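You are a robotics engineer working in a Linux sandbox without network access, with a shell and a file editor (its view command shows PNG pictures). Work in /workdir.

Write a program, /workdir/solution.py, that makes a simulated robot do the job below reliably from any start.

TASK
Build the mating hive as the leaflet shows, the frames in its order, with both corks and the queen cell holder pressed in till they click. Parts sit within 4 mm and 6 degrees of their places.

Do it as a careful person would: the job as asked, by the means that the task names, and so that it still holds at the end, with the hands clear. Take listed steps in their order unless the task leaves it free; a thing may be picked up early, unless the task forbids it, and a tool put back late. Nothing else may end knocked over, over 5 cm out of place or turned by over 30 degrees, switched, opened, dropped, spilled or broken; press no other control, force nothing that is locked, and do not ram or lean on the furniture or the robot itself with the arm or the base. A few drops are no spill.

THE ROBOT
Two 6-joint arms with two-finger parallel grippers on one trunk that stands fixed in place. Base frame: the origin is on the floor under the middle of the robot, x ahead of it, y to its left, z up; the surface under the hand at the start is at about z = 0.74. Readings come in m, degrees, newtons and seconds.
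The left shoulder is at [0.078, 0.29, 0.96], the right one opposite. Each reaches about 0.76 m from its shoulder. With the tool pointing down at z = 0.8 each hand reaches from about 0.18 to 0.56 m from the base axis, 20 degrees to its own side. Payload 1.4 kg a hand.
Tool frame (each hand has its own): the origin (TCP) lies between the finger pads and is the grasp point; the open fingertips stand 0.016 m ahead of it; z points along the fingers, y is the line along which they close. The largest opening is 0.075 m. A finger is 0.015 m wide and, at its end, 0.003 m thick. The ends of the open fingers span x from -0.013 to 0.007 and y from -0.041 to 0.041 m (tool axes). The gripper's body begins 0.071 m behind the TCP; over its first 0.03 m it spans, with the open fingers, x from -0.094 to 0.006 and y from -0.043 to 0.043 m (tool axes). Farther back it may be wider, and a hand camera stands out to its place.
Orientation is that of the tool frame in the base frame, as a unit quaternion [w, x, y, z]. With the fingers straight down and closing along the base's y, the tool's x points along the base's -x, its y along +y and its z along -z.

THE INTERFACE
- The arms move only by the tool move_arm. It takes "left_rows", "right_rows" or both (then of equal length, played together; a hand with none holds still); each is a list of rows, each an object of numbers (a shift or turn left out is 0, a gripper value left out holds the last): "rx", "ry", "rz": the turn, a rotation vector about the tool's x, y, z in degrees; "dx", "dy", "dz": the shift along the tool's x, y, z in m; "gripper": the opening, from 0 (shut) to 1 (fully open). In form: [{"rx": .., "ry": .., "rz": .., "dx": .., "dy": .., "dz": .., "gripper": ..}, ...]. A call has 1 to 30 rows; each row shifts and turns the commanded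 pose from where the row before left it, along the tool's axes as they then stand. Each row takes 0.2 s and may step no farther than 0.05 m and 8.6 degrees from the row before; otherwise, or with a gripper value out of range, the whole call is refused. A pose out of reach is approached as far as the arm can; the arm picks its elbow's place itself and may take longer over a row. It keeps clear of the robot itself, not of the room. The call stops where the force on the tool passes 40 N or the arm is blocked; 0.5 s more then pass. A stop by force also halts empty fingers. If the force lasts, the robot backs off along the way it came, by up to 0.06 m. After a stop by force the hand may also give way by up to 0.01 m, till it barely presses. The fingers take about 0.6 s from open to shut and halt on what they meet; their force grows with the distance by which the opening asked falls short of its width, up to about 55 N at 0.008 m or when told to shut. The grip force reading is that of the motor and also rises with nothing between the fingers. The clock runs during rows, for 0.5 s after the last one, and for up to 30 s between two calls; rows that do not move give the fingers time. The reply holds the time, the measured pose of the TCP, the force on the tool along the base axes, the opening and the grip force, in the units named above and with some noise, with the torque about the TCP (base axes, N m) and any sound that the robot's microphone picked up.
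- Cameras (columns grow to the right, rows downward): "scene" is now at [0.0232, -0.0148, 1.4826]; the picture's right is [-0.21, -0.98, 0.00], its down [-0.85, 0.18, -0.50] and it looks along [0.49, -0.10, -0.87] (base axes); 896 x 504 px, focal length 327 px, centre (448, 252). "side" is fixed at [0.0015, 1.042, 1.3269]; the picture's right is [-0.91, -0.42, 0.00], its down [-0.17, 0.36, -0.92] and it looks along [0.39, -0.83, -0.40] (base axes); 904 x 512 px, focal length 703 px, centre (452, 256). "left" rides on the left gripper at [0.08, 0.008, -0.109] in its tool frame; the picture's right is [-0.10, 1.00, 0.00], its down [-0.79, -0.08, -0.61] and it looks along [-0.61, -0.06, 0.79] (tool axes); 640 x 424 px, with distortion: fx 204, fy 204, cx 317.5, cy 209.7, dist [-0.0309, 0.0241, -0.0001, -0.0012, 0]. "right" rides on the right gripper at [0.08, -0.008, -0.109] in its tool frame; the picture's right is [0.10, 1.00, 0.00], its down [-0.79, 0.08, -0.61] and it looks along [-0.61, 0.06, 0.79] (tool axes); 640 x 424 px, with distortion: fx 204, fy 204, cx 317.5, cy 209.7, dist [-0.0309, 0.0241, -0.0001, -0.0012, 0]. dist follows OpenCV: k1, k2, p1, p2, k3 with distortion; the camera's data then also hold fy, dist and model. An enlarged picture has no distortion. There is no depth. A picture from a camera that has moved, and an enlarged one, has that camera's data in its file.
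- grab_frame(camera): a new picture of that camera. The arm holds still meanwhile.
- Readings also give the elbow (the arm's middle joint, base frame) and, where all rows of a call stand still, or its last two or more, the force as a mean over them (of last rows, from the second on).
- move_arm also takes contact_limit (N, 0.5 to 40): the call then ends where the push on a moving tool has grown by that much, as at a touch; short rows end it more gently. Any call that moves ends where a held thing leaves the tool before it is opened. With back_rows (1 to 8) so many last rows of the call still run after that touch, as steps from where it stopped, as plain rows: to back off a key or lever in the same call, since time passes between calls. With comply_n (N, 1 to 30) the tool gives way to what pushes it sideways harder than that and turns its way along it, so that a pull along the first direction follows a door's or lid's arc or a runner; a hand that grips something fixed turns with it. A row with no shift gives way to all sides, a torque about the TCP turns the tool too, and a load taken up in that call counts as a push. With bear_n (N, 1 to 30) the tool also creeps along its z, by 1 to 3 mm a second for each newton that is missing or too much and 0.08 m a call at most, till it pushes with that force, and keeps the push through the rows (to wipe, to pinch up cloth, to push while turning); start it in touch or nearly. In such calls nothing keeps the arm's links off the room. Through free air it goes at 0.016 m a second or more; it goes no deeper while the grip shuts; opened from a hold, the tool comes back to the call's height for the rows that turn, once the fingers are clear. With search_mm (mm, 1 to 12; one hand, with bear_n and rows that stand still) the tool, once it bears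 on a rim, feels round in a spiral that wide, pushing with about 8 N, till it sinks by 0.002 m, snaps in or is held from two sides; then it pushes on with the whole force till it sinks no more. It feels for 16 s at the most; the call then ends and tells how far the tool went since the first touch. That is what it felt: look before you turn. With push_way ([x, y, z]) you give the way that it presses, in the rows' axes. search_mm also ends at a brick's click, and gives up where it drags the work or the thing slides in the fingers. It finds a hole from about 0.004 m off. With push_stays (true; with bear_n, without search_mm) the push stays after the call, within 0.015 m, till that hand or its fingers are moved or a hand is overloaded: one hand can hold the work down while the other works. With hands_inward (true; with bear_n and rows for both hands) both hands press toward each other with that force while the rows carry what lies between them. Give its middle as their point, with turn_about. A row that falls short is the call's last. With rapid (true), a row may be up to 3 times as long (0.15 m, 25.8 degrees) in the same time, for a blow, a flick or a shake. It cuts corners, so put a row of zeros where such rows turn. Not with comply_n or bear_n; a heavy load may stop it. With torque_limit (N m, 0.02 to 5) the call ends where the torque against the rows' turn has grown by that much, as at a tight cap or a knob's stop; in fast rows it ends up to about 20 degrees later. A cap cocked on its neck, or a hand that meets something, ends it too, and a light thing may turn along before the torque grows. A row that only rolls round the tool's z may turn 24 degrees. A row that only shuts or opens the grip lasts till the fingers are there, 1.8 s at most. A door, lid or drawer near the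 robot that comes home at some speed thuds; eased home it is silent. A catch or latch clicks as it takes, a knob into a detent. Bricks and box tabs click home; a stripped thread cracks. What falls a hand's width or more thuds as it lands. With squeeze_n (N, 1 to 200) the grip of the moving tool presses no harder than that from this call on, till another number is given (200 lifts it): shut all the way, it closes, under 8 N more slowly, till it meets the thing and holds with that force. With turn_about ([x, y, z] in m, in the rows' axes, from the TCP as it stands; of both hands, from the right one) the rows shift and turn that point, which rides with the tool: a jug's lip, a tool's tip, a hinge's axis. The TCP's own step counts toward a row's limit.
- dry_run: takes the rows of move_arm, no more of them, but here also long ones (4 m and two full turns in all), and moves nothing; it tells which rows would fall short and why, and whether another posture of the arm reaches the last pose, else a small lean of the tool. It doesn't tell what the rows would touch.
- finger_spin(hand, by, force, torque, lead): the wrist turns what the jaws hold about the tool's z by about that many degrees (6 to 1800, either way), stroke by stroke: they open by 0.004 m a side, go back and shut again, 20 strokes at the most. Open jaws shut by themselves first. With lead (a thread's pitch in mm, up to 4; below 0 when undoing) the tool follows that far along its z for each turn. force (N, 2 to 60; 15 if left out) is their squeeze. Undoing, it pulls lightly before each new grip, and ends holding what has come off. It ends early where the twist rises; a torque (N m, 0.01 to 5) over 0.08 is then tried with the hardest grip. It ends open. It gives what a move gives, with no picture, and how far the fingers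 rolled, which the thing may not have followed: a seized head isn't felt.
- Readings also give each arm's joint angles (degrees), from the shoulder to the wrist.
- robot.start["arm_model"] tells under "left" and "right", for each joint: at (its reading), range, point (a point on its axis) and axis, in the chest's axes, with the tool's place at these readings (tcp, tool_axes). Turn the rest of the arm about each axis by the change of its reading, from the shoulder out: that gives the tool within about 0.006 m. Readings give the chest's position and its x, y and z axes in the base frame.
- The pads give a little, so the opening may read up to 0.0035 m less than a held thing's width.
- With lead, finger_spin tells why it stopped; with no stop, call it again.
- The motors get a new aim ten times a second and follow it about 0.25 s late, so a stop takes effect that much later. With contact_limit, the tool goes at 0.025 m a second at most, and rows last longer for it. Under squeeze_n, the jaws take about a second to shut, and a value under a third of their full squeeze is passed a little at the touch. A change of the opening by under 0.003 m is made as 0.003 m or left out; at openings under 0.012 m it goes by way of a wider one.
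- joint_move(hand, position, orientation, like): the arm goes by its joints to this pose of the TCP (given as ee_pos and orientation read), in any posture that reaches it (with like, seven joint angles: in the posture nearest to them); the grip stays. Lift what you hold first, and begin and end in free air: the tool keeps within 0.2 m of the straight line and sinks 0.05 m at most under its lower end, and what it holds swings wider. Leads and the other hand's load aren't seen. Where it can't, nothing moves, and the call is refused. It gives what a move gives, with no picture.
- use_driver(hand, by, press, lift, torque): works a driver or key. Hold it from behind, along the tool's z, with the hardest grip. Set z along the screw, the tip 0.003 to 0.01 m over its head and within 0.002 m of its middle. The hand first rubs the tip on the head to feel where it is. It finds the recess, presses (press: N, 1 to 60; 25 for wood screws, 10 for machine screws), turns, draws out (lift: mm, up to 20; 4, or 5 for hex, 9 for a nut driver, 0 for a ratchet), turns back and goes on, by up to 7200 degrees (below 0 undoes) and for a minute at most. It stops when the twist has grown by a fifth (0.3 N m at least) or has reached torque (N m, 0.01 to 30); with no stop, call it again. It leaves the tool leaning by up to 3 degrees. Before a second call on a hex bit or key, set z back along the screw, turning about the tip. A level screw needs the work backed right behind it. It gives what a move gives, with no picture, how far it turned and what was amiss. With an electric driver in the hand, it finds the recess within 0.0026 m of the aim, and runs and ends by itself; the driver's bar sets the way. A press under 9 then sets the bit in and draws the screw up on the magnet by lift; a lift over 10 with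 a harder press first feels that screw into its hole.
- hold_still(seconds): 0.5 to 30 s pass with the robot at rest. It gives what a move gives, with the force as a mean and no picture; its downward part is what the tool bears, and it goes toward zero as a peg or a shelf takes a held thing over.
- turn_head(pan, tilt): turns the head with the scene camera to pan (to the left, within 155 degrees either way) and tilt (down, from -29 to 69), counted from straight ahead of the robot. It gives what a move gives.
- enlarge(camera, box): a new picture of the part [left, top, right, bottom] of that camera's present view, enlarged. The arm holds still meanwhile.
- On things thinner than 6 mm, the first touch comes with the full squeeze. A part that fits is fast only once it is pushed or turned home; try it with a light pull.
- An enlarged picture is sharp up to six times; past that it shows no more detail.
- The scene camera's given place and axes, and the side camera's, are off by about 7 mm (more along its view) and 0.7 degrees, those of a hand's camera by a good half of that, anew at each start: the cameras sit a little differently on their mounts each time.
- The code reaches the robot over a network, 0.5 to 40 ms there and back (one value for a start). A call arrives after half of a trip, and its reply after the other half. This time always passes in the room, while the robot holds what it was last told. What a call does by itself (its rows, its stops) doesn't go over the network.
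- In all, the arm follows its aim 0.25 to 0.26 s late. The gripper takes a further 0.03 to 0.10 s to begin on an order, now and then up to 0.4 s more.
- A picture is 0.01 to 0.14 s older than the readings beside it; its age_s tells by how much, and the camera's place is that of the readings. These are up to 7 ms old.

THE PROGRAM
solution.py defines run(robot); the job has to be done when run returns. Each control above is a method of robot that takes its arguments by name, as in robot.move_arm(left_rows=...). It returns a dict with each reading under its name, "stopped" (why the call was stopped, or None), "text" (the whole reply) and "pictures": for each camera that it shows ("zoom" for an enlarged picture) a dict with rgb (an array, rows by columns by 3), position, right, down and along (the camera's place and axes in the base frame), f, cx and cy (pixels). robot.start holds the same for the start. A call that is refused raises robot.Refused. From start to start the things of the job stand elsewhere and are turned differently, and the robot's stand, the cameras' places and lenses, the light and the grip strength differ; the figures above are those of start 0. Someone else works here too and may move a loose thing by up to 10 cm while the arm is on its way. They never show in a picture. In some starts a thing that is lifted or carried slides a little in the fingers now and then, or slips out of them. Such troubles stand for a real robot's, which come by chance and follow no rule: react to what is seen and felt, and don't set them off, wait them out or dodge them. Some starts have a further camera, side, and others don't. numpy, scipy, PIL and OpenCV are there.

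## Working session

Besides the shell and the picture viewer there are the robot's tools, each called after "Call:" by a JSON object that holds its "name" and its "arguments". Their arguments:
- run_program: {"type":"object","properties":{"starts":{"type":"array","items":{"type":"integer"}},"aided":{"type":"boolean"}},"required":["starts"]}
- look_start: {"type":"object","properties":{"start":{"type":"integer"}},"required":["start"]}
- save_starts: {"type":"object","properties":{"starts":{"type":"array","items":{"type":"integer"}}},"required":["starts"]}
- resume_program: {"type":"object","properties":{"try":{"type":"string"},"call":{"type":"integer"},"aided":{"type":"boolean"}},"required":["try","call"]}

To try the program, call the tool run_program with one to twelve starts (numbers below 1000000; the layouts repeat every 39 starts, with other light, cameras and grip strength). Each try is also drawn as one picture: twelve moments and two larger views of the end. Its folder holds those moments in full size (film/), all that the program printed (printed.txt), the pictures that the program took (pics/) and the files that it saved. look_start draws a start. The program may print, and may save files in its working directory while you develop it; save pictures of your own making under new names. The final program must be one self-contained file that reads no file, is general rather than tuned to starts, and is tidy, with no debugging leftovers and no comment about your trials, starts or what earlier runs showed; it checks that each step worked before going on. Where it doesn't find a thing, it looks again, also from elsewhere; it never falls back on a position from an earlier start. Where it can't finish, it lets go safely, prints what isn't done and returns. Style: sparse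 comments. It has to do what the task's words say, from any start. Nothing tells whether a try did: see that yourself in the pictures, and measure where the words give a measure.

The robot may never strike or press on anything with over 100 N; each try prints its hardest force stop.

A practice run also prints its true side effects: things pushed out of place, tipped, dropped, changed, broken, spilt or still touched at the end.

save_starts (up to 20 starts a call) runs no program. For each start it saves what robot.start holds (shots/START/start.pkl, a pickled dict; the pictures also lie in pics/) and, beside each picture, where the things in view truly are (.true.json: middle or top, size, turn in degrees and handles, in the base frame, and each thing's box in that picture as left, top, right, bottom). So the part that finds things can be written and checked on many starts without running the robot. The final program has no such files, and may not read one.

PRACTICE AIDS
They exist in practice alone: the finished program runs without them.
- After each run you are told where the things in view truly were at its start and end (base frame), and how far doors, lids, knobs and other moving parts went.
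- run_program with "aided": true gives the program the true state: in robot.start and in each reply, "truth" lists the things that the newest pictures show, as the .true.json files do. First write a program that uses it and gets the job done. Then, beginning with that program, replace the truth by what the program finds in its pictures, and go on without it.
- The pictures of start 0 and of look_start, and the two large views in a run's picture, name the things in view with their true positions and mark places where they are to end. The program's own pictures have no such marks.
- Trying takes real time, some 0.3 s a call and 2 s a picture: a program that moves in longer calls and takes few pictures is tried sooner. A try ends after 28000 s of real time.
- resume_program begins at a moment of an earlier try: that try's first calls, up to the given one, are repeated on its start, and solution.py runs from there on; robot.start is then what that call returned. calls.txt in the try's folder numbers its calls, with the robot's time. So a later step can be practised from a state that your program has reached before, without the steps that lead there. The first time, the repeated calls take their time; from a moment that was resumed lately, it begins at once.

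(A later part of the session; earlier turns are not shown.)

```bash
cd /workdir && cat src/a_kin.py src/b_solid.py src/d_see.py
```

```text
"""Builds the mating hive: finds the parts by fitting their shapes to the pictures and sets them in by sight and feel."""
import itertools

import cv2
import numpy as np
from scipy import ndimage
from scipy.spatial import ConvexHull
from scipy.spatial.transform import Rotation

MM = 1e-3
X, Y, Z = np.eye(3)
HANDS = ('left', 'right')
OTHER = {'left': 'right', 'right': 'left'}
SIDE = {'left': 1.0, 'right': -1.0}


# ---------------------------------------------------------------- poses

def unit(v):
    v = np.asarray(v, float)
    return v / max(np.linalg.norm(v), 1e-12)


def rot(vec):
    return cv2.Rodrigues(np.asarray(vec, float).reshape(3, 1))[0]


def rotvec(R):
    return Rotation.from_matrix(R[:3, :3]).as_rotvec()


def pose(p=(0, 0, 0), R=None):
    T = np.eye(4)
    T[:3, 3] = p
    if R is not None:
        T[:3, :3] = R[:3, :3]
    return T


def at(x=0.0, y=0.0, z=0.0):
    """A shift given in millimetres."""
    return pose((x * MM, y * MM, z * MM))


def turn(axis, degrees):
    return pose(R=rot(unit(axis) * np.radians(degrees)))


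def inv(T):
    return pose(-T[:3, :3].T @ T[:3, 3], T[:3, :3].T)


def carry(T, pts):
    return np.asarray(pts) @ T[:3, :3].T + T[:3, 3]


def shifted(T, d):
    return pose(T[:3, 3] + d, T)


def yaw_of(T):
    return np.degrees(np.arctan2(T[1, 0], T[0, 0]))


def gap(A, B):
    """Distance (m) and angle (degrees) between two poses."""
    c = (np.sum(A[:3, :3] * B[:3, :3]) - 1) / 2
    return np.linalg.norm(A[:3, 3] - B[:3, 3]), np.degrees(np.arccos(np.clip(c, -1, 1)))


def blend(A, B, s):
    return pose(A[:3, 3] * (1 - s) + B[:3, 3] * s, A[:3, :3] @ rot(s * rotvec(inv(A) @ B)))


def tool_pose(p, z, y):
    z = unit(z)
    y = unit(y - z * np.dot(y, z))
    return pose(p, np.column_stack([np.cross(y, z), y, z]))


# ---------------------------------------------------------------- arms

UPPER, FORE, BEND, LINK = 0.264, 0.25224, np.radians(13.76), 0.074
WRIST = np.array([0.044, 0.0, 0.1663])
SHOULDER_Z = 0.96
Q_LOW = np.array([-148.0, -88, 2, -88, 2, -118])
Q_HIGH = np.array([173.0, 118, 175, 88, 178, 118])


def arm_base(hand):
    return np.array([0.06, 0.3 * SIDE[hand], SHOULDER_Z])


def arm_chain(hand, q):
    """Tool poses and the joints' points and axes for joint angles q (n by 6, degrees)."""
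    a = np.radians(np.atleast_2d(q))
    m = SIDE[hand]
    az = -m * a[:, 0]
    e = np.stack([np.cos(az), np.sin(az), 0 * az], 1)
    s = np.stack([-np.sin(az), np.cos(az), 0 * az], 1)

    def lean(t):
        return e * np.sin(t)[:, None] + Z * np.cos(t)[:, None]

    shoulder = arm_base(hand) + 0.02 * e
    elbow = shoulder + UPPER * lean(a[:, 1])
    pitch = elbow + FORE * lean(a[:, 1] + a[:, 2] - BEND)
    link = lean(a[:, 1] + a[:, 2] + a[:, 3])
    wrist = pitch + LINK * link
    swing = (m * (a[:, 4] - np.pi / 2))[:, None]
    z = link * np.cos(swing) + s * np.sin(swing)
    y0 = s * np.cos(swing) - link * np.sin(swing)
    x0 = np.cross(y0, z)
    roll = (-m * a[:, 5])[:, None]
    x = x0 * np.cos(roll) + y0 * np.sin(roll)
    T = np.tile(np.eye(4), (len(a), 1, 1))
    T[:, :3, 0], T[:, :3, 1], T[:, :3, 2] = x, np.cross(z, x), z
    T[:, :3, 3] = wrist + T[:, :3, :3] @ WRIST
    points = np.stack([arm_base(hand) + 0 * e, shoulder, elbow, pitch, wrist, wrist], 1)
    axes = np.stack([-m * Z + 0 * e, s, s, s, -m * x0, -m * z], 1)
    return T, points, axes


def arm_solve(hand, T):
    """Joint angles for tool poses T (n by 4 by 4), and the room left to the limits in degrees (below 0: out of reach)."""
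    T = np.asarray(T).reshape(-1, 4, 4)
    m = SIDE[hand]
    w = T[:, :3, 3] - T[:, :3, :3] @ WRIST - arm_base(hand)
    az = np.arctan2(w[:, 1], w[:, 0])
    e = np.stack([np.cos(az), np.sin(az), 0 * az], 1)
    s = np.stack([-np.sin(az), np.cos(az), 0 * az], 1)
    z = T[:, :3, 2]
    swing = np.arcsin(np.clip(np.sum(z * s, 1), -1, 1))
    total = np.arctan2(np.sum(z * e, 1), z[:, 2]) % (2 * np.pi)
    link = e * np.sin(total)[:, None] + Z * np.cos(total)[:, None]
    r = np.hypot(w[:, 0], w[:, 1]) - 0.02 - LINK * np.sin(total)
    h = w[:, 2] - LINK * np.cos(total)
    span = np.hypot(r, h)
    bend = np.arccos(np.clip((span ** 2 - UPPER ** 2 - FORE ** 2) / (2 * UPPER * FORE), -1, 1))
    q2 = np.arctan2(r, h) - np.arctan2(FORE * np.sin(bend), UPPER + FORE * np.cos(bend))
    y0 = s * np.cos(swing)[:, None] - link * np.sin(swing)[:, None]
    x = T[:, :3, 0]
    roll = np.arctan2(np.sum(x * y0, 1), np.sum(x * np.cross(y0, z), 1))
    q = np.degrees(np.stack([-m * az, q2, bend + BEND, total - q2 - bend - BEND, m * swing + np.pi / 2, -m * roll], 1))
    room = np.minimum(q - Q_LOW, Q_HIGH - q).min(1)
    return q, np.minimum(room, (UPPER + FORE - span) * 1000)


# ---------------------------------------------------------------- shapes (millimetres)

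PAINT = {
    'table': (150, 118, 96), 'oak': (215, 152, 90), 'pine': (245, 215, 150), 'white': (245, 243, 232),
    'yellow': (240, 210, 70), 'green': (70, 150, 90), 'red': (225, 75, 65), 'blue': (65, 125, 205),
    'slate': (115, 135, 145), 'ridge': (175, 90, 58), 'steel': (190, 175, 150), 'cork': (220, 170, 110),
    'knob': (200, 140, 88), 'orange': (240, 130, 45), 'wax': (235, 190, 90), 'comb': (75, 42, 28),
    'hole': (80, 58, 45), 'black': (42, 40, 42),
}


class Solid:
    """A convex piece: its corners, face planes and edges."""

    def __init__(self, corners, paint, smooth=False):
        self.corners = np.asarray(corners, float) * MM
        self.paint = paint
        hull = ConvexHull(self.corners)
        planes, face = [], []
        for eq in hull.equations:
            same = [i for i, p in enumerate(planes) if p[:3] @ eq[:3] > 0.9999]
            face.append(same[0] if same else len(planes))
            if not same:
                planes.append(eq)
        self.planes = np.array(planes)
        self.edges = []
        for i, (tri, near) in enumerate(zip(hull.simplices, hull.neighbors)):
            for k in range(3):
                if near[k] > i and face[near[k]] != face[i]:
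                    n1, n2 = self.planes[face[i], :3], self.planes[face[near[k]], :3]
                    self.edges.append((tri[k - 1], tri[k - 2], n1, n2, smooth and n1 @ n2 > 0.9))

    def depth(self, pts):
        """Signed distance of points from the nearest face (below 0: inside)."""
        return (pts @ self.planes[:, :3].T + self.planes[:, 3]).max(-1)


def block(xs, ys, zs, paint):
    xs, ys = [(-v / 2, v / 2) if np.isscalar(v) else v for v in (xs, ys)]
    return Solid(list(itertools.product(xs, ys, zs)), paint)


def slab(outline, ys, paint):
    """An outline in x and z, drawn out along y."""
    ys = (-ys / 2, ys / 2) if np.isscalar(ys) else ys
    return Solid([(x, y, z) for x, z in outline for y in ys], paint)


def beam(outline, xs, paint):
    """An outline in y and z, drawn out along x."""
    return Solid([(x, y, z) for y, z in outline for x in xs], paint)


def peg(x, y, rings, paint):
    """A turned piece given by (diameter, z) rings."""
    t = np.arange(24) * np.pi / 12
    return Solid([(x + d / 2 * np.cos(a), y + d / 2 * np.sin(a), z) for d, z in rings for a in t], paint, True)


class Shape:
    """Convex pieces, with points along the edges that a picture can show."""

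    def __init__(self, solids, marks=()):
        self.solids = list(solids) + list(marks)
        self.hard = list(solids)
        self.corners = np.vstack([s.corners for s in self.solids])
        self.first = np.cumsum([0] + [len(s.corners) for s in self.solids])
        ends, share, facts = [], [], []
        for s, first in zip(self.solids, self.first):
            for a, b, n1, n2, smooth in s.edges:
                n = int(np.linalg.norm(s.corners[a] - s.corners[b]) / MM + 0.7)
                for k in range(n):
                    ends.append((first + a, first + b))
                    share.append((k + 0.5) / n)
                    facts.append((*n1, *n2, smooth))
        ends, share, facts = np.array(ends), np.array(share)[:, None], np.array(facts)
        a, b = self.corners[ends[:, 0]], self.corners[ends[:, 1]]
        pts, n1, n2 = a + share * (b - a), facts[:, :3], facts[:, 3:6]
        buried = np.zeros((3, len(pts)), bool)
        for k, d in enumerate((n1 + n2, n1 - n2, n2 - n1)):
            for s in self.solids:
                buried[k] |= s.depth(pts + 0.1 * MM * d) < -1e-7
        keep = ~buried[0] & (np.abs(np.sum(n1 * n2, 1)) > 0.1) | ~buried.all(0)
        self.ends, self.share = ends[keep], share[keep]
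        self.pts, self.n1, self.n2, self.smooth = pts[keep], n1[keep], n2[keep], facts[keep, 6] > 0
        self.dirs = ((b - a) / np.linalg.norm(b - a, axis=1)[:, None])[keep]
        self.rank = (np.arange(len(self.pts)) * 0.6180339887) % 1
        self.low, self.high = self.corners.min(0), self.corners.max(0)
        self.centre = (self.low + self.high) / 2
        self.radius = np.linalg.norm(self.high - self.low) / 2


class Thing:
    def __init__(self, name, shape, T=None):
        self.name, self.shape, self.T = name, shape, T

    @property
    def centre(self):
        return carry(self.T, self.shape.centre)


# ---------------------------------------------------------------- pictures

TABLE_Z = 0.74
TONE = np.array([[0.25, 0.25, 0.25], [1.0, -1.0, 0.0], [0.4, 0.4, -0.8]], np.float32)


def tone(rgb):
    """Brightness and two colour axes, on a log scale."""
    return np.log(np.asarray(rgb, np.float32) + 25) @ TONE.T


class View:
    """A picture without distortion and the pose of its camera (x right, y down, z along)."""

    def __init__(self, pic):
        self.f, self.c = float(pic['f']), np.array([pic['cx'], pic['cy']], float) - 0.5
        self.rgb = np.ascontiguousarray(pic['rgb'], np.uint8)
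        if pic.get('dist') is not None:
            K = np.array([[self.f, 0, self.c[0]], [0, self.f, self.c[1]], [0, 0, 1]])
            self.rgb = cv2.undistort(self.rgb, K, np.array(pic['dist'], float))
        self.size = np.array(self.rgb.shape[1::-1])
        self.told = tool_pose(pic['position'], pic['along'], np.array(pic['down'], float))
        self.T = self.told
        self.soft = cv2.GaussianBlur(self.rgb.astype(np.float32), (0, 0), 0.8)
        self.tone = tone(self.soft)

    def pixels(self, local):
        return local[..., :2] / np.maximum(local[..., 2:], 1e-3) * self.f + self.c

    def project(self, pts):
        return self.pixels(carry(inv(self.T), pts))

    def rays(self, uv):
        uv = np.asarray(uv, float)
        return np.concatenate([(uv - self.c) / self.f, np.ones(uv.shape[:-1] + (1,))], -1)

    def on_level(self, uv, z):
        d = self.rays(uv) @ self.T[:3, :3].T
        return self.T[:3, 3] + d * ((z - self.T[2, 3]) / d[..., 2:])

    def inside(self, uv, rim=3):
        return np.all((uv >= rim) & (uv <= self.size - 1 - rim), -1)

    def cast(self, uv, things):
        """What the rays through these pixels meet first: depth, index of the thing and expected tone."""
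        rays = self.rays(uv)
        depth, who = np.full(len(uv), np.inf), np.full(len(uv), -1)
        paint, up = np.tile(np.array(PAINT['table'], float), (len(uv), 1)), np.ones(len(uv))
        for k, thing in enumerate(things):
            M = inv(self.T) @ thing.T
            shape = thing.shape
            local = carry(M, shape.corners)
            px = self.pixels(local)
            low, high = np.minimum.reduceat(px, shape.first[:-1]), np.maximum.reduceat(px, shape.first[:-1])
            ahead = np.maximum.reduceat(local[:, 2], shape.first[:-1]) > 0.01
            some = np.flatnonzero(np.all((uv >= px.min(0)) & (uv <= px.max(0)), 1))
            if not len(some):
                continue
            u, v = uv[some].T
            eye, dirs = inv(M)[:3, 3], rays[some] @ M[:3, :3]
            for j in np.flatnonzero(ahead & np.all((high >= 0) & (low <= self.size), 1)):
                pick = np.flatnonzero((u >= low[j, 0]) & (u <= high[j, 0]) & (v >= low[j, 1]) & (v <= high[j, 1]))
                if not len(pick):
                    continue
                solid = shape.solids[j]
                slope = dirs[pick] @ solid.planes[:, :3].T
                t = -(solid.planes[:, :3] @ eye + solid.planes[:, 3]) / np.where(slope == 0, 1e-12, slope)
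                enter = np.where(slope < 0, t, -np.inf)
                face, near = enter.argmax(1), enter.max(1)
                hit = (near < np.where(slope >= 0, t, np.inf).min(1)) & (near > 0) & (near < depth[some[pick]])
                i = some[pick[hit]]
                depth[i], who[i], paint[i] = near[hit], k, PAINT[solid.paint]
                up[i] = solid.planes[face[hit], :3] @ thing.T[2, :3]
        return depth, who, paint * (0.66 + 0.34 * np.clip(up, -0.5, 1))[:, None]


class Edges:
    """The visible edge points of some things in a view, and how well the picture fits them at each offset."""

    def __init__(self, view, things, hiders, reach, most):
        self.view = view
        rows = []
        for k, thing in enumerate(things):
            s, M = thing.shape, inv(view.T) @ thing.T
            sight = inv(M)[:3, 3] - s.pts
            f1, f2 = np.sum(sight * s.n1, 1) > 0, np.sum(sight * s.n2, 1) > 0
            local = carry(M, s.pts)
            uv = view.pixels(local)
            along = view.pixels(local + 0.1 * MM * s.dirs @ M[:3, :3].T) - uv
            pace = np.linalg.norm(along, axis=1) * 10 + 1e-9
            i = np.flatnonzero(np.where(s.smooth, f1 != f2, f1 | f2) & (local[:, 2] > 0.02) & view.inside(uv, 4)
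                               & (s.rank < pace / 2.5))
            rank = s.rank[i] / pace[i]
            i = i[np.argsort(rank)[:most]]
            rows.append((np.full(len(i), k), i, local[i], uv[i], along[i] * 10 / pace[i, None]))
        who, index, local, uv, along = [np.concatenate(c) for c in zip(*rows)]
        normal = along[:, ::-1] * [-1, 1]
        n = len(uv)
        depth, hit, colour = view.cast(np.vstack([uv, uv - 1.6 * normal, uv + 1.6 * normal]), list(things) + list(hiders))
        depth, hit, colour = depth.reshape(3, n), hit.reshape(3, n), colour.reshape(3, n, 3)
        step = tone(colour[2]) - tone(colour[1])
        size = np.linalg.norm(step, axis=1)
        jump = np.abs(np.minimum(depth[1], 9) - np.minimum(depth[2], 9)) > 0.008
        clear = (depth[0] > local[:, 2] - 0.6 * MM) & np.all((depth[1:] > local[:, 2] - 0.01) | (hit[1:] == who), 0)
        keep = clear & ((size > 0.06) | jump) & (carry(view.T, local)[:, 2] > TABLE_Z - 0.02)
        self.who, self.index, self.local = who[keep], index[keep], local[keep]
        self.uv, self.normal, self.along = uv[keep], normal[keep], along[keep]
        self.step, self.trust = step[keep], np.clip(size[keep] / 0.25, 0.3, 1)
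        self.reach = int(reach)
        if len(self.uv):
            self.measure()

    def measure(self):
        t = np.arange(-self.reach - 3, self.reach + 4, dtype=np.float32)
        line = (self.uv[:, None] + t[:, None] * self.normal[:, None]).astype(np.float32)
        strip = 0
        for s in (-1.5, 0, 1.5):
            m = line + (s * self.along[:, None]).astype(np.float32)
            strip = strip + cv2.remap(self.view.soft, m[..., 0], m[..., 1], cv2.INTER_LINEAR, borderMode=cv2.BORDER_REPLICATE) / 3
        shade = tone(strip)
        self.slope = np.linalg.norm(strip[:, 4:-2] - strip[:, 2:-4], axis=2)
        step = shade[:, 5:-1] - shade[:, 1:-5]
        size = np.linalg.norm(step, axis=2)
        want = np.linalg.norm(self.step, axis=1)[:, None]
        agree = np.sum(step * self.step[:, None], 2) / (size * want + 1e-6)
        agree = np.where(want > 0.06, 0.08 + 0.92 * np.clip(agree + 0.1, 0, 1) ** 2, 0.6)
        peak = self.slope >= ndimage.maximum_filter1d(self.slope, 3, axis=1)
        peak[:, [0, -1]] = False
        half = 0.03 + 0.25 * want
        self.score = peak * agree * size ** 2 / (size ** 2 + half ** 2) * self.slope / (self.slope + 5)

    def pull(self):
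        """How far each point moves across its edge (pixels) per metre that it shifts in the room."""
        z = self.local[:, 2:]
        g = np.hstack([self.normal, -np.sum(self.normal * self.local[:, :2], 1, keepdims=True) / z]) * self.view.f / z
        return g @ self.view.T[:3, :3].T

    def match(self, offset, width):
        """The best edge near the given offsets: its offset and score."""
        t = np.arange(-self.reach, self.reach + 1)
        rows = np.arange(len(offset))
        k = np.clip((self.score / (1 + ((t - offset[:, None]) / width) ** 2)).argmax(1), 1, len(t) - 2)
        a, b, c = [self.slope[rows, k + d] for d in (-1, 0, 1)]
        return t[k] + np.clip((a - c) / np.minimum(2 * (a - 2 * b + c), -1e-6), -0.6, 0.6), self.score[rows, k]


def leeway(mm, degrees, axes=None):
    """The ways (shift, turn) in which a pose may be off, as columns of one standard deviation."""
    R = np.eye(3) if axes is None else axes[:3, :3]
    sigma = np.r_[np.broadcast_to(mm, 3) * MM, np.radians(np.broadcast_to(degrees, 3))]
    return (np.kron(np.eye(2), R) * sigma)[:, sigma > 0]


def motion(twist, pivot):
    R = rot(twist[3:])
    return pose(pivot + twist[:3] - R @ pivot, R)


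class Unknown:
    """Things, or cameras, that are off by one common rigid motion about a pivot."""

    def __init__(self, members, pivot, ways):
        self.members, self.pivot, self.ways = list(members), np.array(pivot, float), ways
        self.start = [m.T for m in members]
        self.x = np.zeros(ways.shape[1])

    def set(self, x):
        self.x = x
        M = motion(self.ways @ x, self.pivot)
        for m, T in zip(self.members, self.start):
            m.T = M @ T

    def effect(self, edges, things):
        g, pts = edges.pull(), carry(edges.view.T, edges.local)
        J = np.hstack([g, np.cross(pts - self.pivot - self.ways[:3] @ self.x, g)]) @ self.ways
        if edges.view in self.members:
            return -J
        return J * np.isin(edges.who, [k for k, t in enumerate(things) if t in self.members])[:, None]


def hunt(sets, J, x, rng):
    """A wide search for the unknowns, on the edge scores at hand."""
    reach = max(e.reach for e in sets)
    score = np.vstack([np.pad(e.score * e.trust[:, None], ((0, 0), (reach - e.reach,) * 2)) for e in sets]).astype(np.float32)
    rows = np.arange(len(score))[:, None] * (2 * reach + 1)
    strength, basis = np.linalg.eigh(J.T @ J / len(J))
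    strength = np.sqrt(np.maximum(strength, 1e-9))
    tries = rng.standard_normal((len(x), 1500)) * rng.uniform(0.2, 1.4, 1500) - x[:, None]
    tries[:, 0] = 0
    width = max(1.5, reach / 5)
    while True:
        wide = cv2.GaussianBlur(cv2.dilate(score, np.ones((1, 2 * int(width / 2) + 1))), (0, 1), width / 2)
        wide -= 0.7 * wide.mean(1, keepdims=True)
        wide[:, [0, -1]] = 0
        k = np.clip(J.astype(np.float32) @ tries.astype(np.float32) + (reach + 0.5), 0, 2 * reach).astype(np.int32)
        worth = wide.ravel()[k + rows].mean(0) - 0.002 * np.sum((tries + x[:, None]) ** 2, 0)
        best = tries[:, np.argsort(-worth)[:24]]
        if width < 1.2:
            return best[:, 0]
        spread = np.minimum(0.45 * width / strength, 0.5)[:, None]
        tries = np.tile(best, 25) + basis @ (spread * rng.standard_normal((len(x), 600)) * rng.uniform(0.2, 1, 600))
        tries[:, :24] = best
        width *= 0.75


def fit(views, things, hiders, unknowns, most=500, wide=True):
    """Moves the unknowns till the things' edges lie on the pictures' edges. Returns each thing's share of matched edge."""
    rng = np.random.default_rng(1)
    cuts = np.cumsum([len(u.x) for u in unknowns])[:-1]
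    share = {t: (0.0, 0) for t in things}
    for stage in range(0 if wide else 1, 3):
        sets = [Edges(v, things, hiders, 6, most // 2 if stage == 0 else most) for v in views]
        sets = [e for e in sets if len(e.uv) > 4]
        if not sets:
            break
        Js = [np.hstack([u.effect(e, things) for u in unknowns]) for e in sets]
        J, x = np.vstack(Js), np.concatenate([u.x for u in unknowns])
        dx = np.zeros(len(x))
        if stage == 0:
            for e, Je in zip(sets, Js):
                e.reach = int(np.clip(2.5 * np.percentile(np.linalg.norm(Je, axis=1), 85), 6, 90))
                e.measure()
            dx = hunt(sets, J, x, rng)
        trust = np.concatenate([e.trust for e in sets])
        for width in (2.5, 1.8, 1.2, 1.0, 1.0):
            found, score = np.hstack([e.match(Je @ dx, 1.5 * width) for e, Je in zip(sets, Js)])
            miss = found - J @ dx
            w = 0.6 * trust * score / (1 + (miss / width) ** 2) ** 2
            H = (J.T * w) @ J + np.eye(len(x))
            dx = dx + np.linalg.solve(H, J.T @ (w * miss) - x - dx)
        spread = np.linalg.inv(H)
        for u, i in zip(unknowns, np.split(np.arange(len(x)), cuts)):
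            u.set((x + dx)[i])
            u.doubt = u.ways @ spread[np.ix_(i, i)] @ u.ways.T
        who = np.concatenate([e.who for e in sets])
        good = np.minimum(score / 0.4, 1) * (np.abs(found - J @ dx) < 1.6)
        share = {t: (np.sum((good * trust)[who == k]) / (np.sum(trust[who == k]) + 1e-6), int(np.sum(who == k)))
                 for k, t in enumerate(things)}
    return share
```

```bash
cd /workdir && cat dims.py dev.py mont.py x_common.py x3.py
```

```text
D=dict(
 bl=278,bw=146,bz=20,pox=135.5,pix=110.,poy=68,piy=42.5,pz=118,g1=46.5,g2=57.5,gdx=115,e1=115.5,e2=126.5,edy=48.5,ll=168,lw=100,lz=18,lz0=6,
 wl=228,wt=10,wh=92,wc=2,pitch=26,nw=12,nz=81,nc=2,ncz=3,
 el=95,r1=18.5,r2=24,r3=14,rg=4,ro=7,rz=35,ew=26,ez=8,vw=24,vz0=12,vz1=30,
 sw=36,st=3,sh=50,hw=12,hd=17,hz0=42,hz1=62,
 fl=124,fb=98,ft=15,lt=10,fh=80,fz=68,fw=88,fs=14,fsb=5,dw=88,dt=10,gw=20,gl=86,gz=76,
 rl=292,rwd=130,rbz=6,rp1=136,rp2=146,ry1=52,ry2=62,rrz=80,rr0=68,rbl=19,rbh=86,rpitch=36,
 wrl=240,wr0=-22,wr1=118,wrz=8,wy1=50,wy2=98,ex=62,bk0=31,bk1=45,bkt=8,bkz=28,bkg=5.6,sb0=50,sb1=65,
 tl=234,tw=40,tz=5,tb=50,tbz=32,th=14,ts1=40,ts2=93,tsl=33,tso=8.5,tsi=2,tsz=27,
 cl=260,cw=124,cl2=215,cw2=80,ct=5,kx=41,kd=14,kD=20,kz=22,kh=27,hx=83,hD=16,hC=16,
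 ol=298,ow=166,oe=24,ot=3,oa=52,orw=16,oh=72,sl=284,swd=150,orl=296,
 kkD=25,kkd=15,kk0=5,kk1=20,
 qD=22,q1=14,qn=15,q2=19,qc=11,q3=38,qt=5,q4=30,
)
def shapes(d):
    g=type('o',(),d); S={}
    post=[]
    for sx in (1,-1):
        for sy in (1,-1):
            def b(x,y): return block(np.array(x)*sx,np.array(y)*sy,(g.bz,g.pz),'oak')
            post+=[b((g.gdx,g.pox),(g.edy,g.poy)),b((g.pix,g.gdx),(g.g2,g.poy)),b((g.pix,g.e1),(g.piy,g.g1)),b((g.gdx,g.e1+1e-3+max(0,g.gdx-g.e1+.01)),(g.g1,g.edy)),b((g.e2,g.pox),(g.piy,g.edy))]
    S['hive']=[block(g.bl,g.bw,(0,g.bz),'oak'),block((g.bl/2,g.ll),g.lw,(g.lz0,g.lz),'yellow')]+post
    h=g.wl/2
    w=[Solid([(x*(h-c),y*(g.wt/2-c),z) for x in(1,-1) for y in (1,-1) for c,z in ((g.wc,0),(0,g.wc),(0,g.nz))],'white')]
    for k in range(-4,5):
        a,b=k*g.pitch-(g.pitch-g.nw)/2,k*g.pitch+(g.pitch-g.nw)/2
        ca=cb=g.nc
        if k==-4:a,ca=-h,0.01
        if k==4:b,cb=h,0.01
        w.append(slab([(a,g.nz),(b,g.nz),(b,g.wh-g.ncz),(b-cb,g.wh),(a+ca,g.wh),(a,g.wh-g.ncz)],g.wt,'white'))
    S['side']=w
    rails=[]
    for s in (1,-1):
        rails+=[block((s*g.r1,s*g.r2),(-5-g.rg,-5),(0,g.rz),'steel'),block((s*g.r3,s*g.r2),(-5-g.ro,-5-g.rg),(0,g.rz),'steel')]
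    h=g.el/2
    S['entrance']=[block(g.el,10,(g.ez,92),'yellow'),block((-h,-g.ew/2),10,(0,g.ez),'yellow'),block((g.ew/2,h),10,(0,g.ez),'yellow')]+rails
    S['vent']=[block(g.el,10,(g.vz1,92),'green'),block(g.el,10,(0,g.vz0),'green'),block((-h,-g.vw/2),10,(g.vz0,g.vz1),'green'),block((g.vw/2,h),10,(g.vz0,g.vz1),'green')]+rails
    for n,c in (('eslide','red'),('vslide','blue')):
        S[n]=[block(g.sw,g.st,(0,g.sh),c),block(g.hw,(-g.st/2-g.hd,-g.st/2),(g.hz0,g.hz1),c)]
    def lugs(c): return [block((s*g.fb/2,s*g.fl/2),g.lt,(g.fz,g.fh),c) for s in (1,-1)]
    for n,c,comb,ct in (('dark','red','comb',18),('honey','yellow','wax',18),('wax','white','wax',3)):
        S[n]=lugs(c)+[block(g.fb,g.ft,(g.fz,g.fh),c),block(g.fw,g.fs,(0,g.fsb),'pine'),block(g.fw-2*g.fsb,ct,(g.fsb,g.fz),comb)]+[block((s*g.fw/2,s*(g.fw/2-g.fsb)),g.fs,(g.fsb,g.fz),'pine') for s in (1,-1)]
    S['dummy']=lugs('blue')+[block(g.fb,g.ft,(g.fz,g.fh),'blue'),block(g.dw,g.dt,(0,g.fz),'blue')]
    S['feeder']=lugs('green')+[block((s*(g.gl/2-4),s*g.fb/2),g.ft,(g.fz,g.fh),'green') for s in (1,-1)]+[block(g.gl,(s*(g.gw/2-3),s*g.gw/2),(0,g.gz),'green') for s in (1,-1)]+[block((s*(g.gl/2-3),s*g.gl/2),g.gw-6,(0,g.gz),'green') for s in (1,-1)]
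    r=[block(g.rwd,g.rl,(0,g.rbz),'pine')]
    for s in (1,-1):
        r.append(block((s*g.ry1,s*g.ry2),2*g.rp2,(g.rr0,g.rrz),'pine'))
        r+=[block((s*g.ry1,s*g.ry2),(t*g.rp1,t*g.rp2),(g.rbz,g.rr0),'pine') for t in (1,-1)]
        r+=[block((s*g.ry1,s*g.ry2),(k*g.rpitch-g.rbl/2,k*g.rpitch+g.rbl/2),(g.rrz,g.rbh),'pine') for k in range(-3,4)]
    S['rack']=r
    r=[block(g.wrl,(g.wr0,g.wr1),(0,g.wrz),'pine')]
    for s in (1,-1):
        for t in (1,-1):
            r+=[block((s*g.ex+u*g.bk0,s*g.ex+u*g.bk1),(t*g.bkg,t*(g.bkg+g.bkt)),(g.wrz,g.bkz),'pine') for u in (1,-1)]
            r+=[block((s*g.sb0,s*g.sb1),(y+t*g.bkg,y+t*(g.bkg+g.bkt)),(g.wrz,g.bkz),'pine') for y in (g.wy1,g.wy2)]
    S['stand']=r
    h=g.tl/2
    S['tray']=[block(g.tl,g.tw,(0,g.tz),'pine'),block((-h,-h+g.tb),g.tw,(g.tz,g.tbz),'pine'),peg(-h+g.tb/2,0,((g.th,g.tbz-1),(g.th,g.tbz+.05)),'hole')]+[block((x-g.tsl/2,x+g.tsl/2),(s*g.tsi,s*g.tso),(g.tz,g.tsz),'pine') for x in (g.ts1,g.ts2) for s in (1,-1)]
    S['crown']=[block(g.cl2,g.cw,(0,g.ct),'pine')]+[block((s*g.cl2/2,s*g.cl/2),g.cw2,(0,g.ct),'pine') for s in (1,-1)]
    for s in (1,-1): S['crown']+=[peg(s*g.kx,0,((g.kd,g.ct),(g.kd,g.kz)),'knob'),peg(s*g.kx,0,((g.kD,g.kz),(g.kD,g.kh)),'knob')]
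    S['crown']+=[peg(x,0,((dd,1),(dd,g.ct+.05)),'hole') for x,dd in ((-g.hx,g.hD),(0,g.hC),(g.hx,g.hD))]
    S['roof']=[beam([(0,g.oa),(0,g.oa-g.ot),(s*g.ow/2,g.oe),(s*g.ow/2,g.oe-g.ot)],(-g.ol/2,g.ol/2),'slate') for s in (1,-1)]+[block(g.orl,g.orw,(g.oa-5,g.oh),'ridge'),
       beam([(-g.swd/2,0),(g.swd/2,0),(g.swd/2,g.oe-g.ot),(0,g.oa-g.ot),(-g.swd/2,g.oe-g.ot)],(-g.sl/2,g.sl/2),'ridge')]
    S['cork']=[peg(0,0,((g.kkd,0),(g.kkd,g.kk0)),'cork'),peg(0,0,((g.kkD,g.kk0),(g.kkD,g.kk1)),'cork')]
    S['holder']=[peg(0,0,((g.qD,0),(g.qD,-g.q1)),'orange'),peg(0,0,((g.qn,-g.q1),(g.qn,-g.q2)),'orange'),peg(0,0,((g.qc,-g.q2),(g.qc-2,-g.q4),(g.qt,-g.q3)),'wax')]
    return S
import json,glob,pickle,os,sys,time
from PIL import Image
from mont import mont
np.set_printoptions(precision=2,suppress=True,linewidth=200)
def loadpic(p):
    p=p[:-4] if p.endswith('.png') else p
    d=json.load(open(p+'.json'));d['rgb']=np.array(Image.open(p+'.png').convert('RGB'));return d
def draw(v,things,hiders=(),k=1,col=(0,255,255),most=3000):
    im=cv2.resize(v.rgb,None,fx=k,fy=k,interpolation=cv2.INTER_CUBIC) if k!=1 else v.rgb.copy()
    if things:
        e=Edges(v,things,hiders,4,most)
        if len(e.uv):
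            f,s=e.match(np.zeros(len(e.uv)),2)
            for (u,w),ok in zip(np.round((e.uv+0.5)*k-0.5).astype(int),(np.abs(f)<1.6)&(s>0.15)):
                im[w:w+2,u:u+2]=col if ok else (255,0,255)
    return im
import sys
from PIL import Image
def mont(paths,cols=2,out='v/m.png',scale=1.0):
    ims=[Image.open(p).convert('RGB') if isinstance(p,str) else (Image.fromarray(p) if not hasattr(p,'size') or isinstance(p.size,int) else p) for p in paths]
    if scale!=1: ims=[im.resize((int(im.width*scale),int(im.height*scale)),Image.LANCZOS) for im in ims]
    W=max(i.width for i in ims);H=max(i.height for i in ims)
    rows=(len(ims)+cols-1)//cols
    m=Image.new('RGB',(W*cols,H*rows))
    for i,im in enumerate(ims): m.paste(im,((i%cols)*W,(i//cols)*H))
    m.save(out)
if __name__=='__main__':
    mont(sys.argv[4:],int(sys.argv[2]),sys.argv[1],float(sys.argv[3]))
np.set_printoptions(precision=4,suppress=True,linewidth=200)
import pickle
def readT(r,h):
    q=r[h+'_orientation']
    return pose(r[h+'_ee_pos'],Rotation.from_quat([q[1],q[2],q[3],q[0]]).as_matrix())
def to_rows(Ts):
    out=[]
    for A,B in zip(Ts[:-1],Ts[1:]):
        D=inv(A)@B; a=np.degrees(rotvec(D)); d=D[:3,3]
        out.append(dict(dx=float(d[0]),dy=float(d[1]),dz=float(d[2]),rx=float(a[0]),ry=float(a[1]),rz=float(a[2])))
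    return out
def line(A,B,step=0.04,ang=8):
    d,a=gap(A,B); n=int(max(1,np.ceil(d/step),np.ceil(a/ang)))
    return [blend(A,B,s) for s in np.linspace(0,1,n+1)]
def jline(h,A,B):
    qa,qb=arm_solve(h,[A,B])[0]
    for n in range(1,100):
        Ts=arm_chain(h,np.linspace(qa,qb,n+1))[0]
        if all(gap(a,b)[0]<0.045 and gap(a,b)[1]<8.2 for a,b in zip(Ts[:-1],Ts[1:])): return list(Ts)
class Bot:
    def __init__(s,robot): s.robot=robot; s.r=robot.start; s.log=[]
    def T(s,h): return readT(s.r,h)
    def play(s,h,Ts,**kw):
        rows=to_rows(Ts)
        for i in range(0,len(rows),30):
            s.r=s.robot.move_arm(**{h+'_rows':rows[i:i+30]},**kw)
            if s.r['stopped']: print('STOP',s.r['stopped']);break
        D=s.T(h)[:3,3]-Ts[-1][:3,3]
        print(h,'err mm',(D*1000).round(1),'deg',np.degrees(rotvec(s.T(h)@inv(Ts[-1]))).round(2),'F',s.r[h+'_contact_force'],'t',s.r['clock'])
    def go(s,h,T): s.play(h,jline(h,s.T(h),T))
    def lin(s,h,T,**kw): s.play(h,line(s.T(h),T),**kw)
    def grab(s,cam):
        c=s.robot.grab_frame(camera=cam); return c['pictures'][cam]
    def zoom(s,cam,c,P,k):
        u,v=proj(c,P); H,W=c['rgb'].shape[:2]; w,hh=W/k/2,H/k/2
        u=np.clip(u,w,W-w);v=np.clip(v,hh,H-hh)
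        z=s.robot.enlarge(camera=cam,box=[int(u-w),int(v-hh),int(u+w),int(v+hh)])
        return z['pictures']['zoom']
def proj(c,P):
    d=np.array(P)-c['position']
    return np.array([c['cx']+c['f']*(d@c['right'])/(d@c['along']),c['cy']+c['f']*(d@c['down'])/(d@c['along'])])
def down(p,yaw=0,tilt=0,side=0):
    return pose(p,(turn(Z,yaw)@turn(Y,-tilt)@turn(X,side)@turn(Y,180))[:3,:3])
def view(h,P,dist,yaw=0,tilt=0,side=0):
    T=down((0,0,0),yaw,tilt,side)
    off=np.array([0.08,0.008*SIDE[h],-0.109])+dist*np.array([-np.sin(0.24),0,np.cos(0.24)])
    return pose(np.array(P)-T[:3,:3]@off,T)
PARK={'left':down((0.22,0.52,1.0),50),'right':down((0.2,-0.5,1.0),-50)}
def run(robot):
    b=Bot(robot)
    for h in HANDS:
        b.go(h,shifted(b.T(h),Z*max(0,1.0-b.T(h)[2,3])))
        b.go(h,PARK[h])
    b.r=robot.turn_head(pan=-10,tilt=57)
    c=b.grab('scene')
    k=1150/c['f']
    for P in ((0.42,0.2,0.78),(0.44,-0.17,0.76),(0.47,-0.55,0.76)): b.zoom('scene',c,P,k)
    b.zoom('scene',c,(0.72,-0.15,0.86),k)
    if abs(c['f']-327.1)<0.2 or abs(c['f']-352.8)<0.2:
        p=np.array([0.40,0.12,1.0]);d=unit(p-c['position'])
        best=max([tool_pose(p,rot(d*a)@unit(np.cross(d,Y)),s*d) for a in np.arange(0,6.28,0.1) for s in (1,-1)],key=lambda T:arm_solve('left',T)[1][0]-100*(T[2,2]>0)-100*(T[2,0]<-0.6))
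        b.go('left',best);b.r=robot.move_arm(left_rows=[dict(gripper=0)]);print(b.r['left_ee_pos'],b.r['left_orientation'])
        b.zoom('scene',c,carry(best,[-0.0,0,-0.12]),2);b.zoom('scene',c,carry(best,[-0.02,0,-0.025]),5)
    for h in HANDS:
        b.go(h,down((0.33,0.17*SIDE[h],0.97),0,-5))
        for g in (1,0.35):
            b.r=robot.move_arm(**{h+'_rows':[dict(gripper=g)]});print(b.r[h+'_gripper_width'])
            robot.enlarge(camera=h,box=[190,110,450,282])
```

```bash
cd /workdir && python3 mont.py v/m.png 2 0.9 runs/006_start{1,4,5,7,8,9}/pics/011_zoom.png; python3 mont.py v/m2.png 2 0.9 runs/006_start{1,4,5,7,8,9}/pics/009_zoom.png; cat t_bundle.py t_b2.py; python3 -c "
import pickle
d=pickle.load(open('b1.pkl','rb'))
print({k:round(float(v),1) for k,v in d[0].items()})
"
```

```text
exec(open('t_dim.py').read().split("if __name__")[0])
def gripper_shape(w=75):
    S=[]
    for s in (1,-1):
        S.append(Solid([(x,s*(w/2+y),z) for x,y,z in ((-8,0,17),(3,0,17),(-8,4,17),(3,4,17),(8,0,-5),(8,10,-5),(8,-1,-60),(8,25,-60),(-45,-1,-60),(-45,25,-60))],'black'))
    S.append(block((-96,10),150,(-100,-58),'black'))
    return Shape(S)
G=gripper_shape()
def cam_mount(h):
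    m=SIDE[h]
    return tool_pose((0.08,0.008*m,-0.109),(-0.61,-0.06*m,0.79),np.array((-0.79,-0.08*m,-0.61)))
class Dims:
    def __init__(s,d,W,sig):
        s.d0=dict(d);s.keys=[k for k in d if sig.get(k,1)>0];s.sig=np.array([sig.get(k,1.0) for k in s.keys]);s.x=np.zeros(len(s.keys));s.W=W;s.ways=np.diag(s.sig);s.members=[]
        s.deriv()
    def cur(s): return {**s.d0,**{k:s.d0[k]+a*b for k,a,b in zip(s.keys,s.sig,s.x)}}
    def deriv(s):
        global Solid
        real=Solid
        class Solid:
            def __init__(q,c,p,smooth=False): q.corners=np.asarray(c,float)*MM
        def co(d): return {k:np.vstack([q.corners for q in v]) for k,v in shapes(d).items()}
        c=s.cur();c0=co(c);s.dc={k:np.zeros(v.shape+(len(s.keys),)) for k,v in c0.items()}
        for j,k in enumerate(s.keys):
            c1=co({**c,k:c[k]+0.01*s.sig[j]})
            for n in c0: s.dc[n][...,j]=(c1[n]-c0[n])/0.01
        Solid=real
    def set(s,x):
        s.x=x;sh={k:Shape(v) for k,v in shapes(s.cur()).items()}
        for o in s.W: o.shape=sh[o.kind]
    def effect(s,e,things):
        g=e.pull();J=np.zeros((len(g),len(s.keys)))
        for k,t in enumerate(things):
            m=e.who==k
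            if not m.any() or not hasattr(t,'kind'): continue
            i=e.index[m];sh=t.shape;dc=s.dc[t.kind]
            dp=dc[sh.ends[i,0]]*(1-sh.share[i,:,None])+dc[sh.ends[i,1]]*sh.share[i,:,None]
            J[m]=np.einsum('ni,nij->nj',g[m]@t.T[:3,:3],dp)
        return J
def groups(run):
    gs=[];
    for p in sorted(glob.glob(run+'/pics/*.png')):
        n=os.path.basename(p)[:-4]
        v=View(loadpic(p));v.n=n
        if 'zoom' not in n: gs.append((n,[v]))
        else: gs[-1][1].append(v)
    return gs
def bundle(Gs,T,U,reach=6,most=500,widths=(3,2,1.5,1.2)):
    cuts=np.cumsum([len(u.x) for u in U])[:-1]
    sets=[]
    for n,vs,hid in Gs:
        for v in vs:
            e=Edges(v,T,hid,reach,most)
            if len(e.uv)>4: sets.append(e)
    Js=[np.hstack([u.effect(e,T) for u in U]).astype(np.float32) for e in sets]
    x=np.concatenate([u.x for u in U]);dx=np.zeros(len(x))
    for width in widths:
        H=np.eye(len(x));b=-x-dx;tot=0;N=0
        for e,J in zip(sets,Js):
            f,s=e.match(J@dx,1.5*width);miss=f-J@dx
            w=0.6*e.trust*s/(1+(miss/width)**2)**2
            H+=(J.T*w.astype(np.float32))@J;b+=J.T@(w*miss);tot+=w.sum();N+=len(w)
        dx=dx+np.linalg.solve(H,b)
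    sd=np.sqrt(np.diag(np.linalg.inv(H)))
    for u,i in zip(U,np.split(np.arange(len(x)),cuts)): u.set((x+dx)[i]);u.sd=sd[i]
    return tot/N
if __name__=='__main__':
    W=world(shapes(D));Ts,C=pickle.load(open('w0.pkl','rb'))
    for n in W: W[n].T=Ts[n]
    T=list(W.values())
    V=[View(loadpic('runs/002_start0/pics/%03d_zoom'%i)) for i in range(9,16)]
    for v in V: v.T=C@v.told
    Gs=[('scene',V,[])]
    for n,vs in groups('runs/004_start0'):
        k=int(n[:3]);h=n[4:]
        if k<6 or k>120: continue
        hid=[]
        if h in HANDS: hid=[Thing('g',G,vs[0].told@inv(cam_mount(h)))]
        for it,(vv,lw) in enumerate(((vs[:1],leeway(8,3) if hid else leeway(5,0.5)),(vs,leeway(3,0.7) if hid else leeway(2,.1)))):
            u=Unknown(vs+hid,vs[0].T[:3,3],lw)
            sh=fit(vv,T,hid,[u],most=300)
        q=np.array(list(sh.values()))
        Dv=inv(vs[0].told)@vs[0].T
        print(n,len(vs),'%.2f'%(q[:,0]@q[:,1]/q[:,1].sum()),(vs[0].T[:3,3]-vs[0].told[:3,3])*1000,np.degrees(rotvec(vs[0].T@inv(vs[0].told))))
        Gs.append((n,vs[1:],hid))
    dm=Dims(D,T,{**{k:2 for k in D},**{k:0 for k in 'wl wt wh el sw fl fh cl cw ol ow oh rpitch ex wy1 wy2 wrz kh ft gw'.split()}})
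    U=[dm]+[Unknown(vs+hid,vs[0].T[:3,3],leeway(5,1)) for n,vs,hid in Gs]
    for n,o in W.items():
        lw=leeway((3,3,0),(0,0,1))
        if n in ('es','vs','holder'): lw=leeway(3,5)
        if n[0]=='f' or n in('s1','s2','ent','vent'): lw=leeway((.6,.6,0.1),(0.2,0.2,0.3))
        if n[0]=='c' and n!='crown': lw=leeway((3,3,0),0)
        U.append(Unknown([o],o.centre,lw))
    for it in range(6):
        t=time.time();print(bundle(Gs,T,U,reach=(14,12,10,8,6,6)[it],widths=((6,5,4,3),(5,4,3,2),(4,3,2),(3,2,1.5),(2,1.5,1.2),(1.5,1.2))[it]),time.time()-t)
    print(' '.join('%s=%.1f%s'%(k,dm.cur()[k],'?' if s>0.3 else '') for k,s in zip(dm.keys,dm.sd)))
    for n,o in W.items(): print(n,o.T[:3,3]*1000,round(yaw_of(o.T),1),end='; ')
    pickle.dump((dm.cur(),{n:o.T for n,o in W.items()},{n:vs[0].T@inv(vs[0].told) for n,vs,h in Gs}),open('b0.pkl','wb'))
    im={v.n:draw(v,T,hid) for n,vs,hid in Gs[1:] for v in vs}
    mont([im['%03d_zoom'%i] for i in (16,20,31,38,43,61,67,73,79,86,92,98)],3)
exec(open("t_bundle.py").read().split("\nif __name__")[0])
d,Ts,C=pickle.load(open('b0.pkl','rb'))
d.update(g1=51.4,g2=62.7,gdx=114.7,sh=62,hz1=62,hz0=46,ez=9,vz1=38,vz0=14,wc=2,kkd=15,qn=13.4,nc=1.5,bz=24,tw=44,swd=156,oe=24,ot=4)
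W=world(shapes(d))
for n in W: W[n].T=Ts[n]
for n in ('es','vs'): W[n].T=W[n].T@at(0,0,0)
T=list(W.values())
V=[View(loadpic('runs/002_start0/pics/%03d_zoom'%i)) for i in range(9,16)]
for v in V: v.T=C['scene']@v.told
Gs=[('scene',V,[])]
C['096_left']=C['090_left']
for n,vs in groups('runs/004_start0'):
    if n not in C: continue
    h=n[4:]
    for v in vs: v.T=C[n]@v.told
    hid=[Thing('g',G,vs[0].T@inv(cam_mount(h)))] if h in HANDS else []
    if n in('096_left','006_side'):
        for lw,vv in ((leeway(4,1),vs[:2] if hid else vs),(leeway(1,.2),vs)): fit(vv,T,hid,[Unknown(vs+hid,vs[0].T[:3,3],lw)])
    Gs.append((n,vs[1:],hid))
dm=Dims(d,T,{**{k:1.5 for k in D},**{k:0 for k in 'wl wt wh el sw fl fh cl cw ol ow oh rpitch ex wy1 wy2 wrz kh ft gw pitch'.split()}})
U=[dm]+[Unknown(vs+hid,vs[0].T[:3,3],leeway(5,1)) for n,vs,hid in Gs]
for n,o in W.items():
    lw=leeway((3,3,0),(0,0,1))
    if n in ('es','vs','holder'): lw=leeway(3,5)
    if n[0]=='f' or n in('s1','s2','ent','vent'): lw=leeway((.6,.6,0.1),(0.2,0.2,0.3))
    if n[0]=='c' and n!='crown': lw=leeway((3,3,0),0)
    U.append(Unknown([o],o.centre,lw))
for it in range(6):
    bundle(Gs,T,U,reach=(10,10,8,8,6,6)[it],most=1000,widths=((5,4,3),(4,3,2),(3,2),(3,2,1.5),(2,1.5,1.2),(1.5,1.2))[it])
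print(' '.join('%s=%.1f%s'%(k,dm.cur()[k],'?' if s>0.3 else '') for k,s in zip(dm.keys,dm.sd)))
for n in('es','vs','holder'): print(n,W[n].T[:3,3]*1000,W[n].T[:3,2])
pickle.dump((dm.cur(),{n:o.T for n,o in W.items()},{n:vs[0].T@inv(vs[0].told) for n,vs,h in Gs}),open('b1.pkl','wb'))
im={v.n:draw(v,T,hid)[:424,:640] for n,vs,hid in Gs[1:] for v in vs}
mont([im['%03d_zoom'%i] for i in (32,43,55,98,107,112,8,9,11)],3)
# joint offsets
from scipy.optimize import least_squares
for h in HANDS:
    obs=[(vs[0].told,vs[0].T,n) for n,vs,hid in Gs if n.endswith(h)]
    Mo=cam_mount(h)
    q=arm_solve(h,[t@inv(Mo) for t,_,_ in obs])[0]
    def res(x):
        Tt=arm_chain(h,q+x[:6])[0]@Mo@pose(x[6:9]*MM,rot(np.radians(x[9:12])))
        return np.array([np.r_[(a[:3,3]-b[:3,3])*1000,np.degrees(rotvec(a@inv(b)))*4] for a,(_,b,_) in zip(Tt,obs)])
    s=least_squares(lambda x:np.r_[res(x).ravel(),x[:6]/3,x[6:9]/3,x[9:]/0.3],np.zeros(12))
    print(h,s.x);print(np.c_[res(s.x)/[1,1,1,4,4,4],q.round(0)])
{'bl': 280.0, 'bw': 143.6, 'bz': 23.3, 'pox': 136.0, 'pix': 110.1, 'poy': 67.7, 'piy': 42.1, 'pz': 128.1, 'g1': 51.3, 'g2': 62.5, 'gdx': 116.1, 'e1': 119.4, 'e2': 130.7, 'edy': 48.0, 'll': 167.9, 'lw': 100.2, 'lz': 23.7, 'lz0': 7.5, 'wl': 228.0, 'wt': 10.0, 'wh': 92.0, 'wc': -0.1, 'pitch': 28.0, 'nw': 11.3, 'nz': 79.9, 'nc': 1.0, 'ncz': 2.7, 'el': 95.0, 'r1': 18.8, 'r2': 24.1, 'r3': 14.0, 'rg': 4.8, 'ro': 7.4, 'rz': 35.7, 'ew': 25.9, 'ez': 2.1, 'vw': 22.1, 'vz0': 13.9, 'vz1': 39.9, 'sw': 36.0, 'st': 3.0, 'sh': 61.5, 'hw': 13.6, 'hd': 16.9, 'hz0': 46.1, 'hz1': 61.2, 'fl': 124.0, 'fb': 101.8, 'ft': 15.0, 'lt': 10.2, 'fh': 80.0, 'fz': 67.9, 'fw': 88.0, 'fs': 14.7, 'fsb': 6.0, 'dw': 87.7, 'dt': 8.6, 'gw': 20.0, 'gl': 83.9, 'gz': 79.8, 'rl': 295.8, 'rwd': 127.9, 'rbz': 6.5, 'rp1': 132.6, 'rp2':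 148.1, 'ry1': 52.0, 'ry2': 62.0, 'rrz': 79.8, 'rr0': 66.6, 'rbl': 17.7, 'rbh': 83.9, 'rpitch': 36.0, 'wrl': 243.6, 'wr0': -26.8, 'wr1': 117.0, 'wrz': 8.0, 'wy1': 50.0, 'wy2': 98.0, 'ex': 62.0, 'bk0': 31.2, 'bk1': 44.9, 'bkt': 6.1, 'bkz': 29.5, 'bkg': 5.8, 'sb0': 50.0, 'sb1': 69.0, 'tl': 235.0, 'tw': 44.0, 'tz': 7.9, 'tb': 50.0, 'tbz': 27.9, 'th': 14.2, 'ts1': 40.5, 'ts2': 94.6, 'tsl': 31.6, 'tso': 8.9, 'tsi': 1.8, 'tsz': 31.9, 'cl': 260.0, 'cw': 124.0, 'cl2': 218.0, 'cw2': 81.7, 'ct': 6.4, 'kx': 41.9, 'kd': 13.6, 'kD': 17.9, 'kz': 21.7, 'kh': 27.0, 'hx': 84.1, 'hD': 16.0, 'hC': 13.7, 'ol': 298.0, 'ow': 166.0, 'oe': 22.9, 'ot': 5.0, 'oa': 53.4, 'orw': 19.7, 'oh': 72.0, 'sl': 287.3, 'swd': 161.5, 'orl': 297.2, 'kkD': 24.1, 'kkd': 12.3, 'kk0': 5.7, 'kk1': 20.8, 'qD': 21.6, 'q1': 15.4, 'qn': 10.7, 'q2': 21.0, 'qc': 9.7, 'q3': 38.4, 'qt': 2.8, 'q4': 34.0}
```

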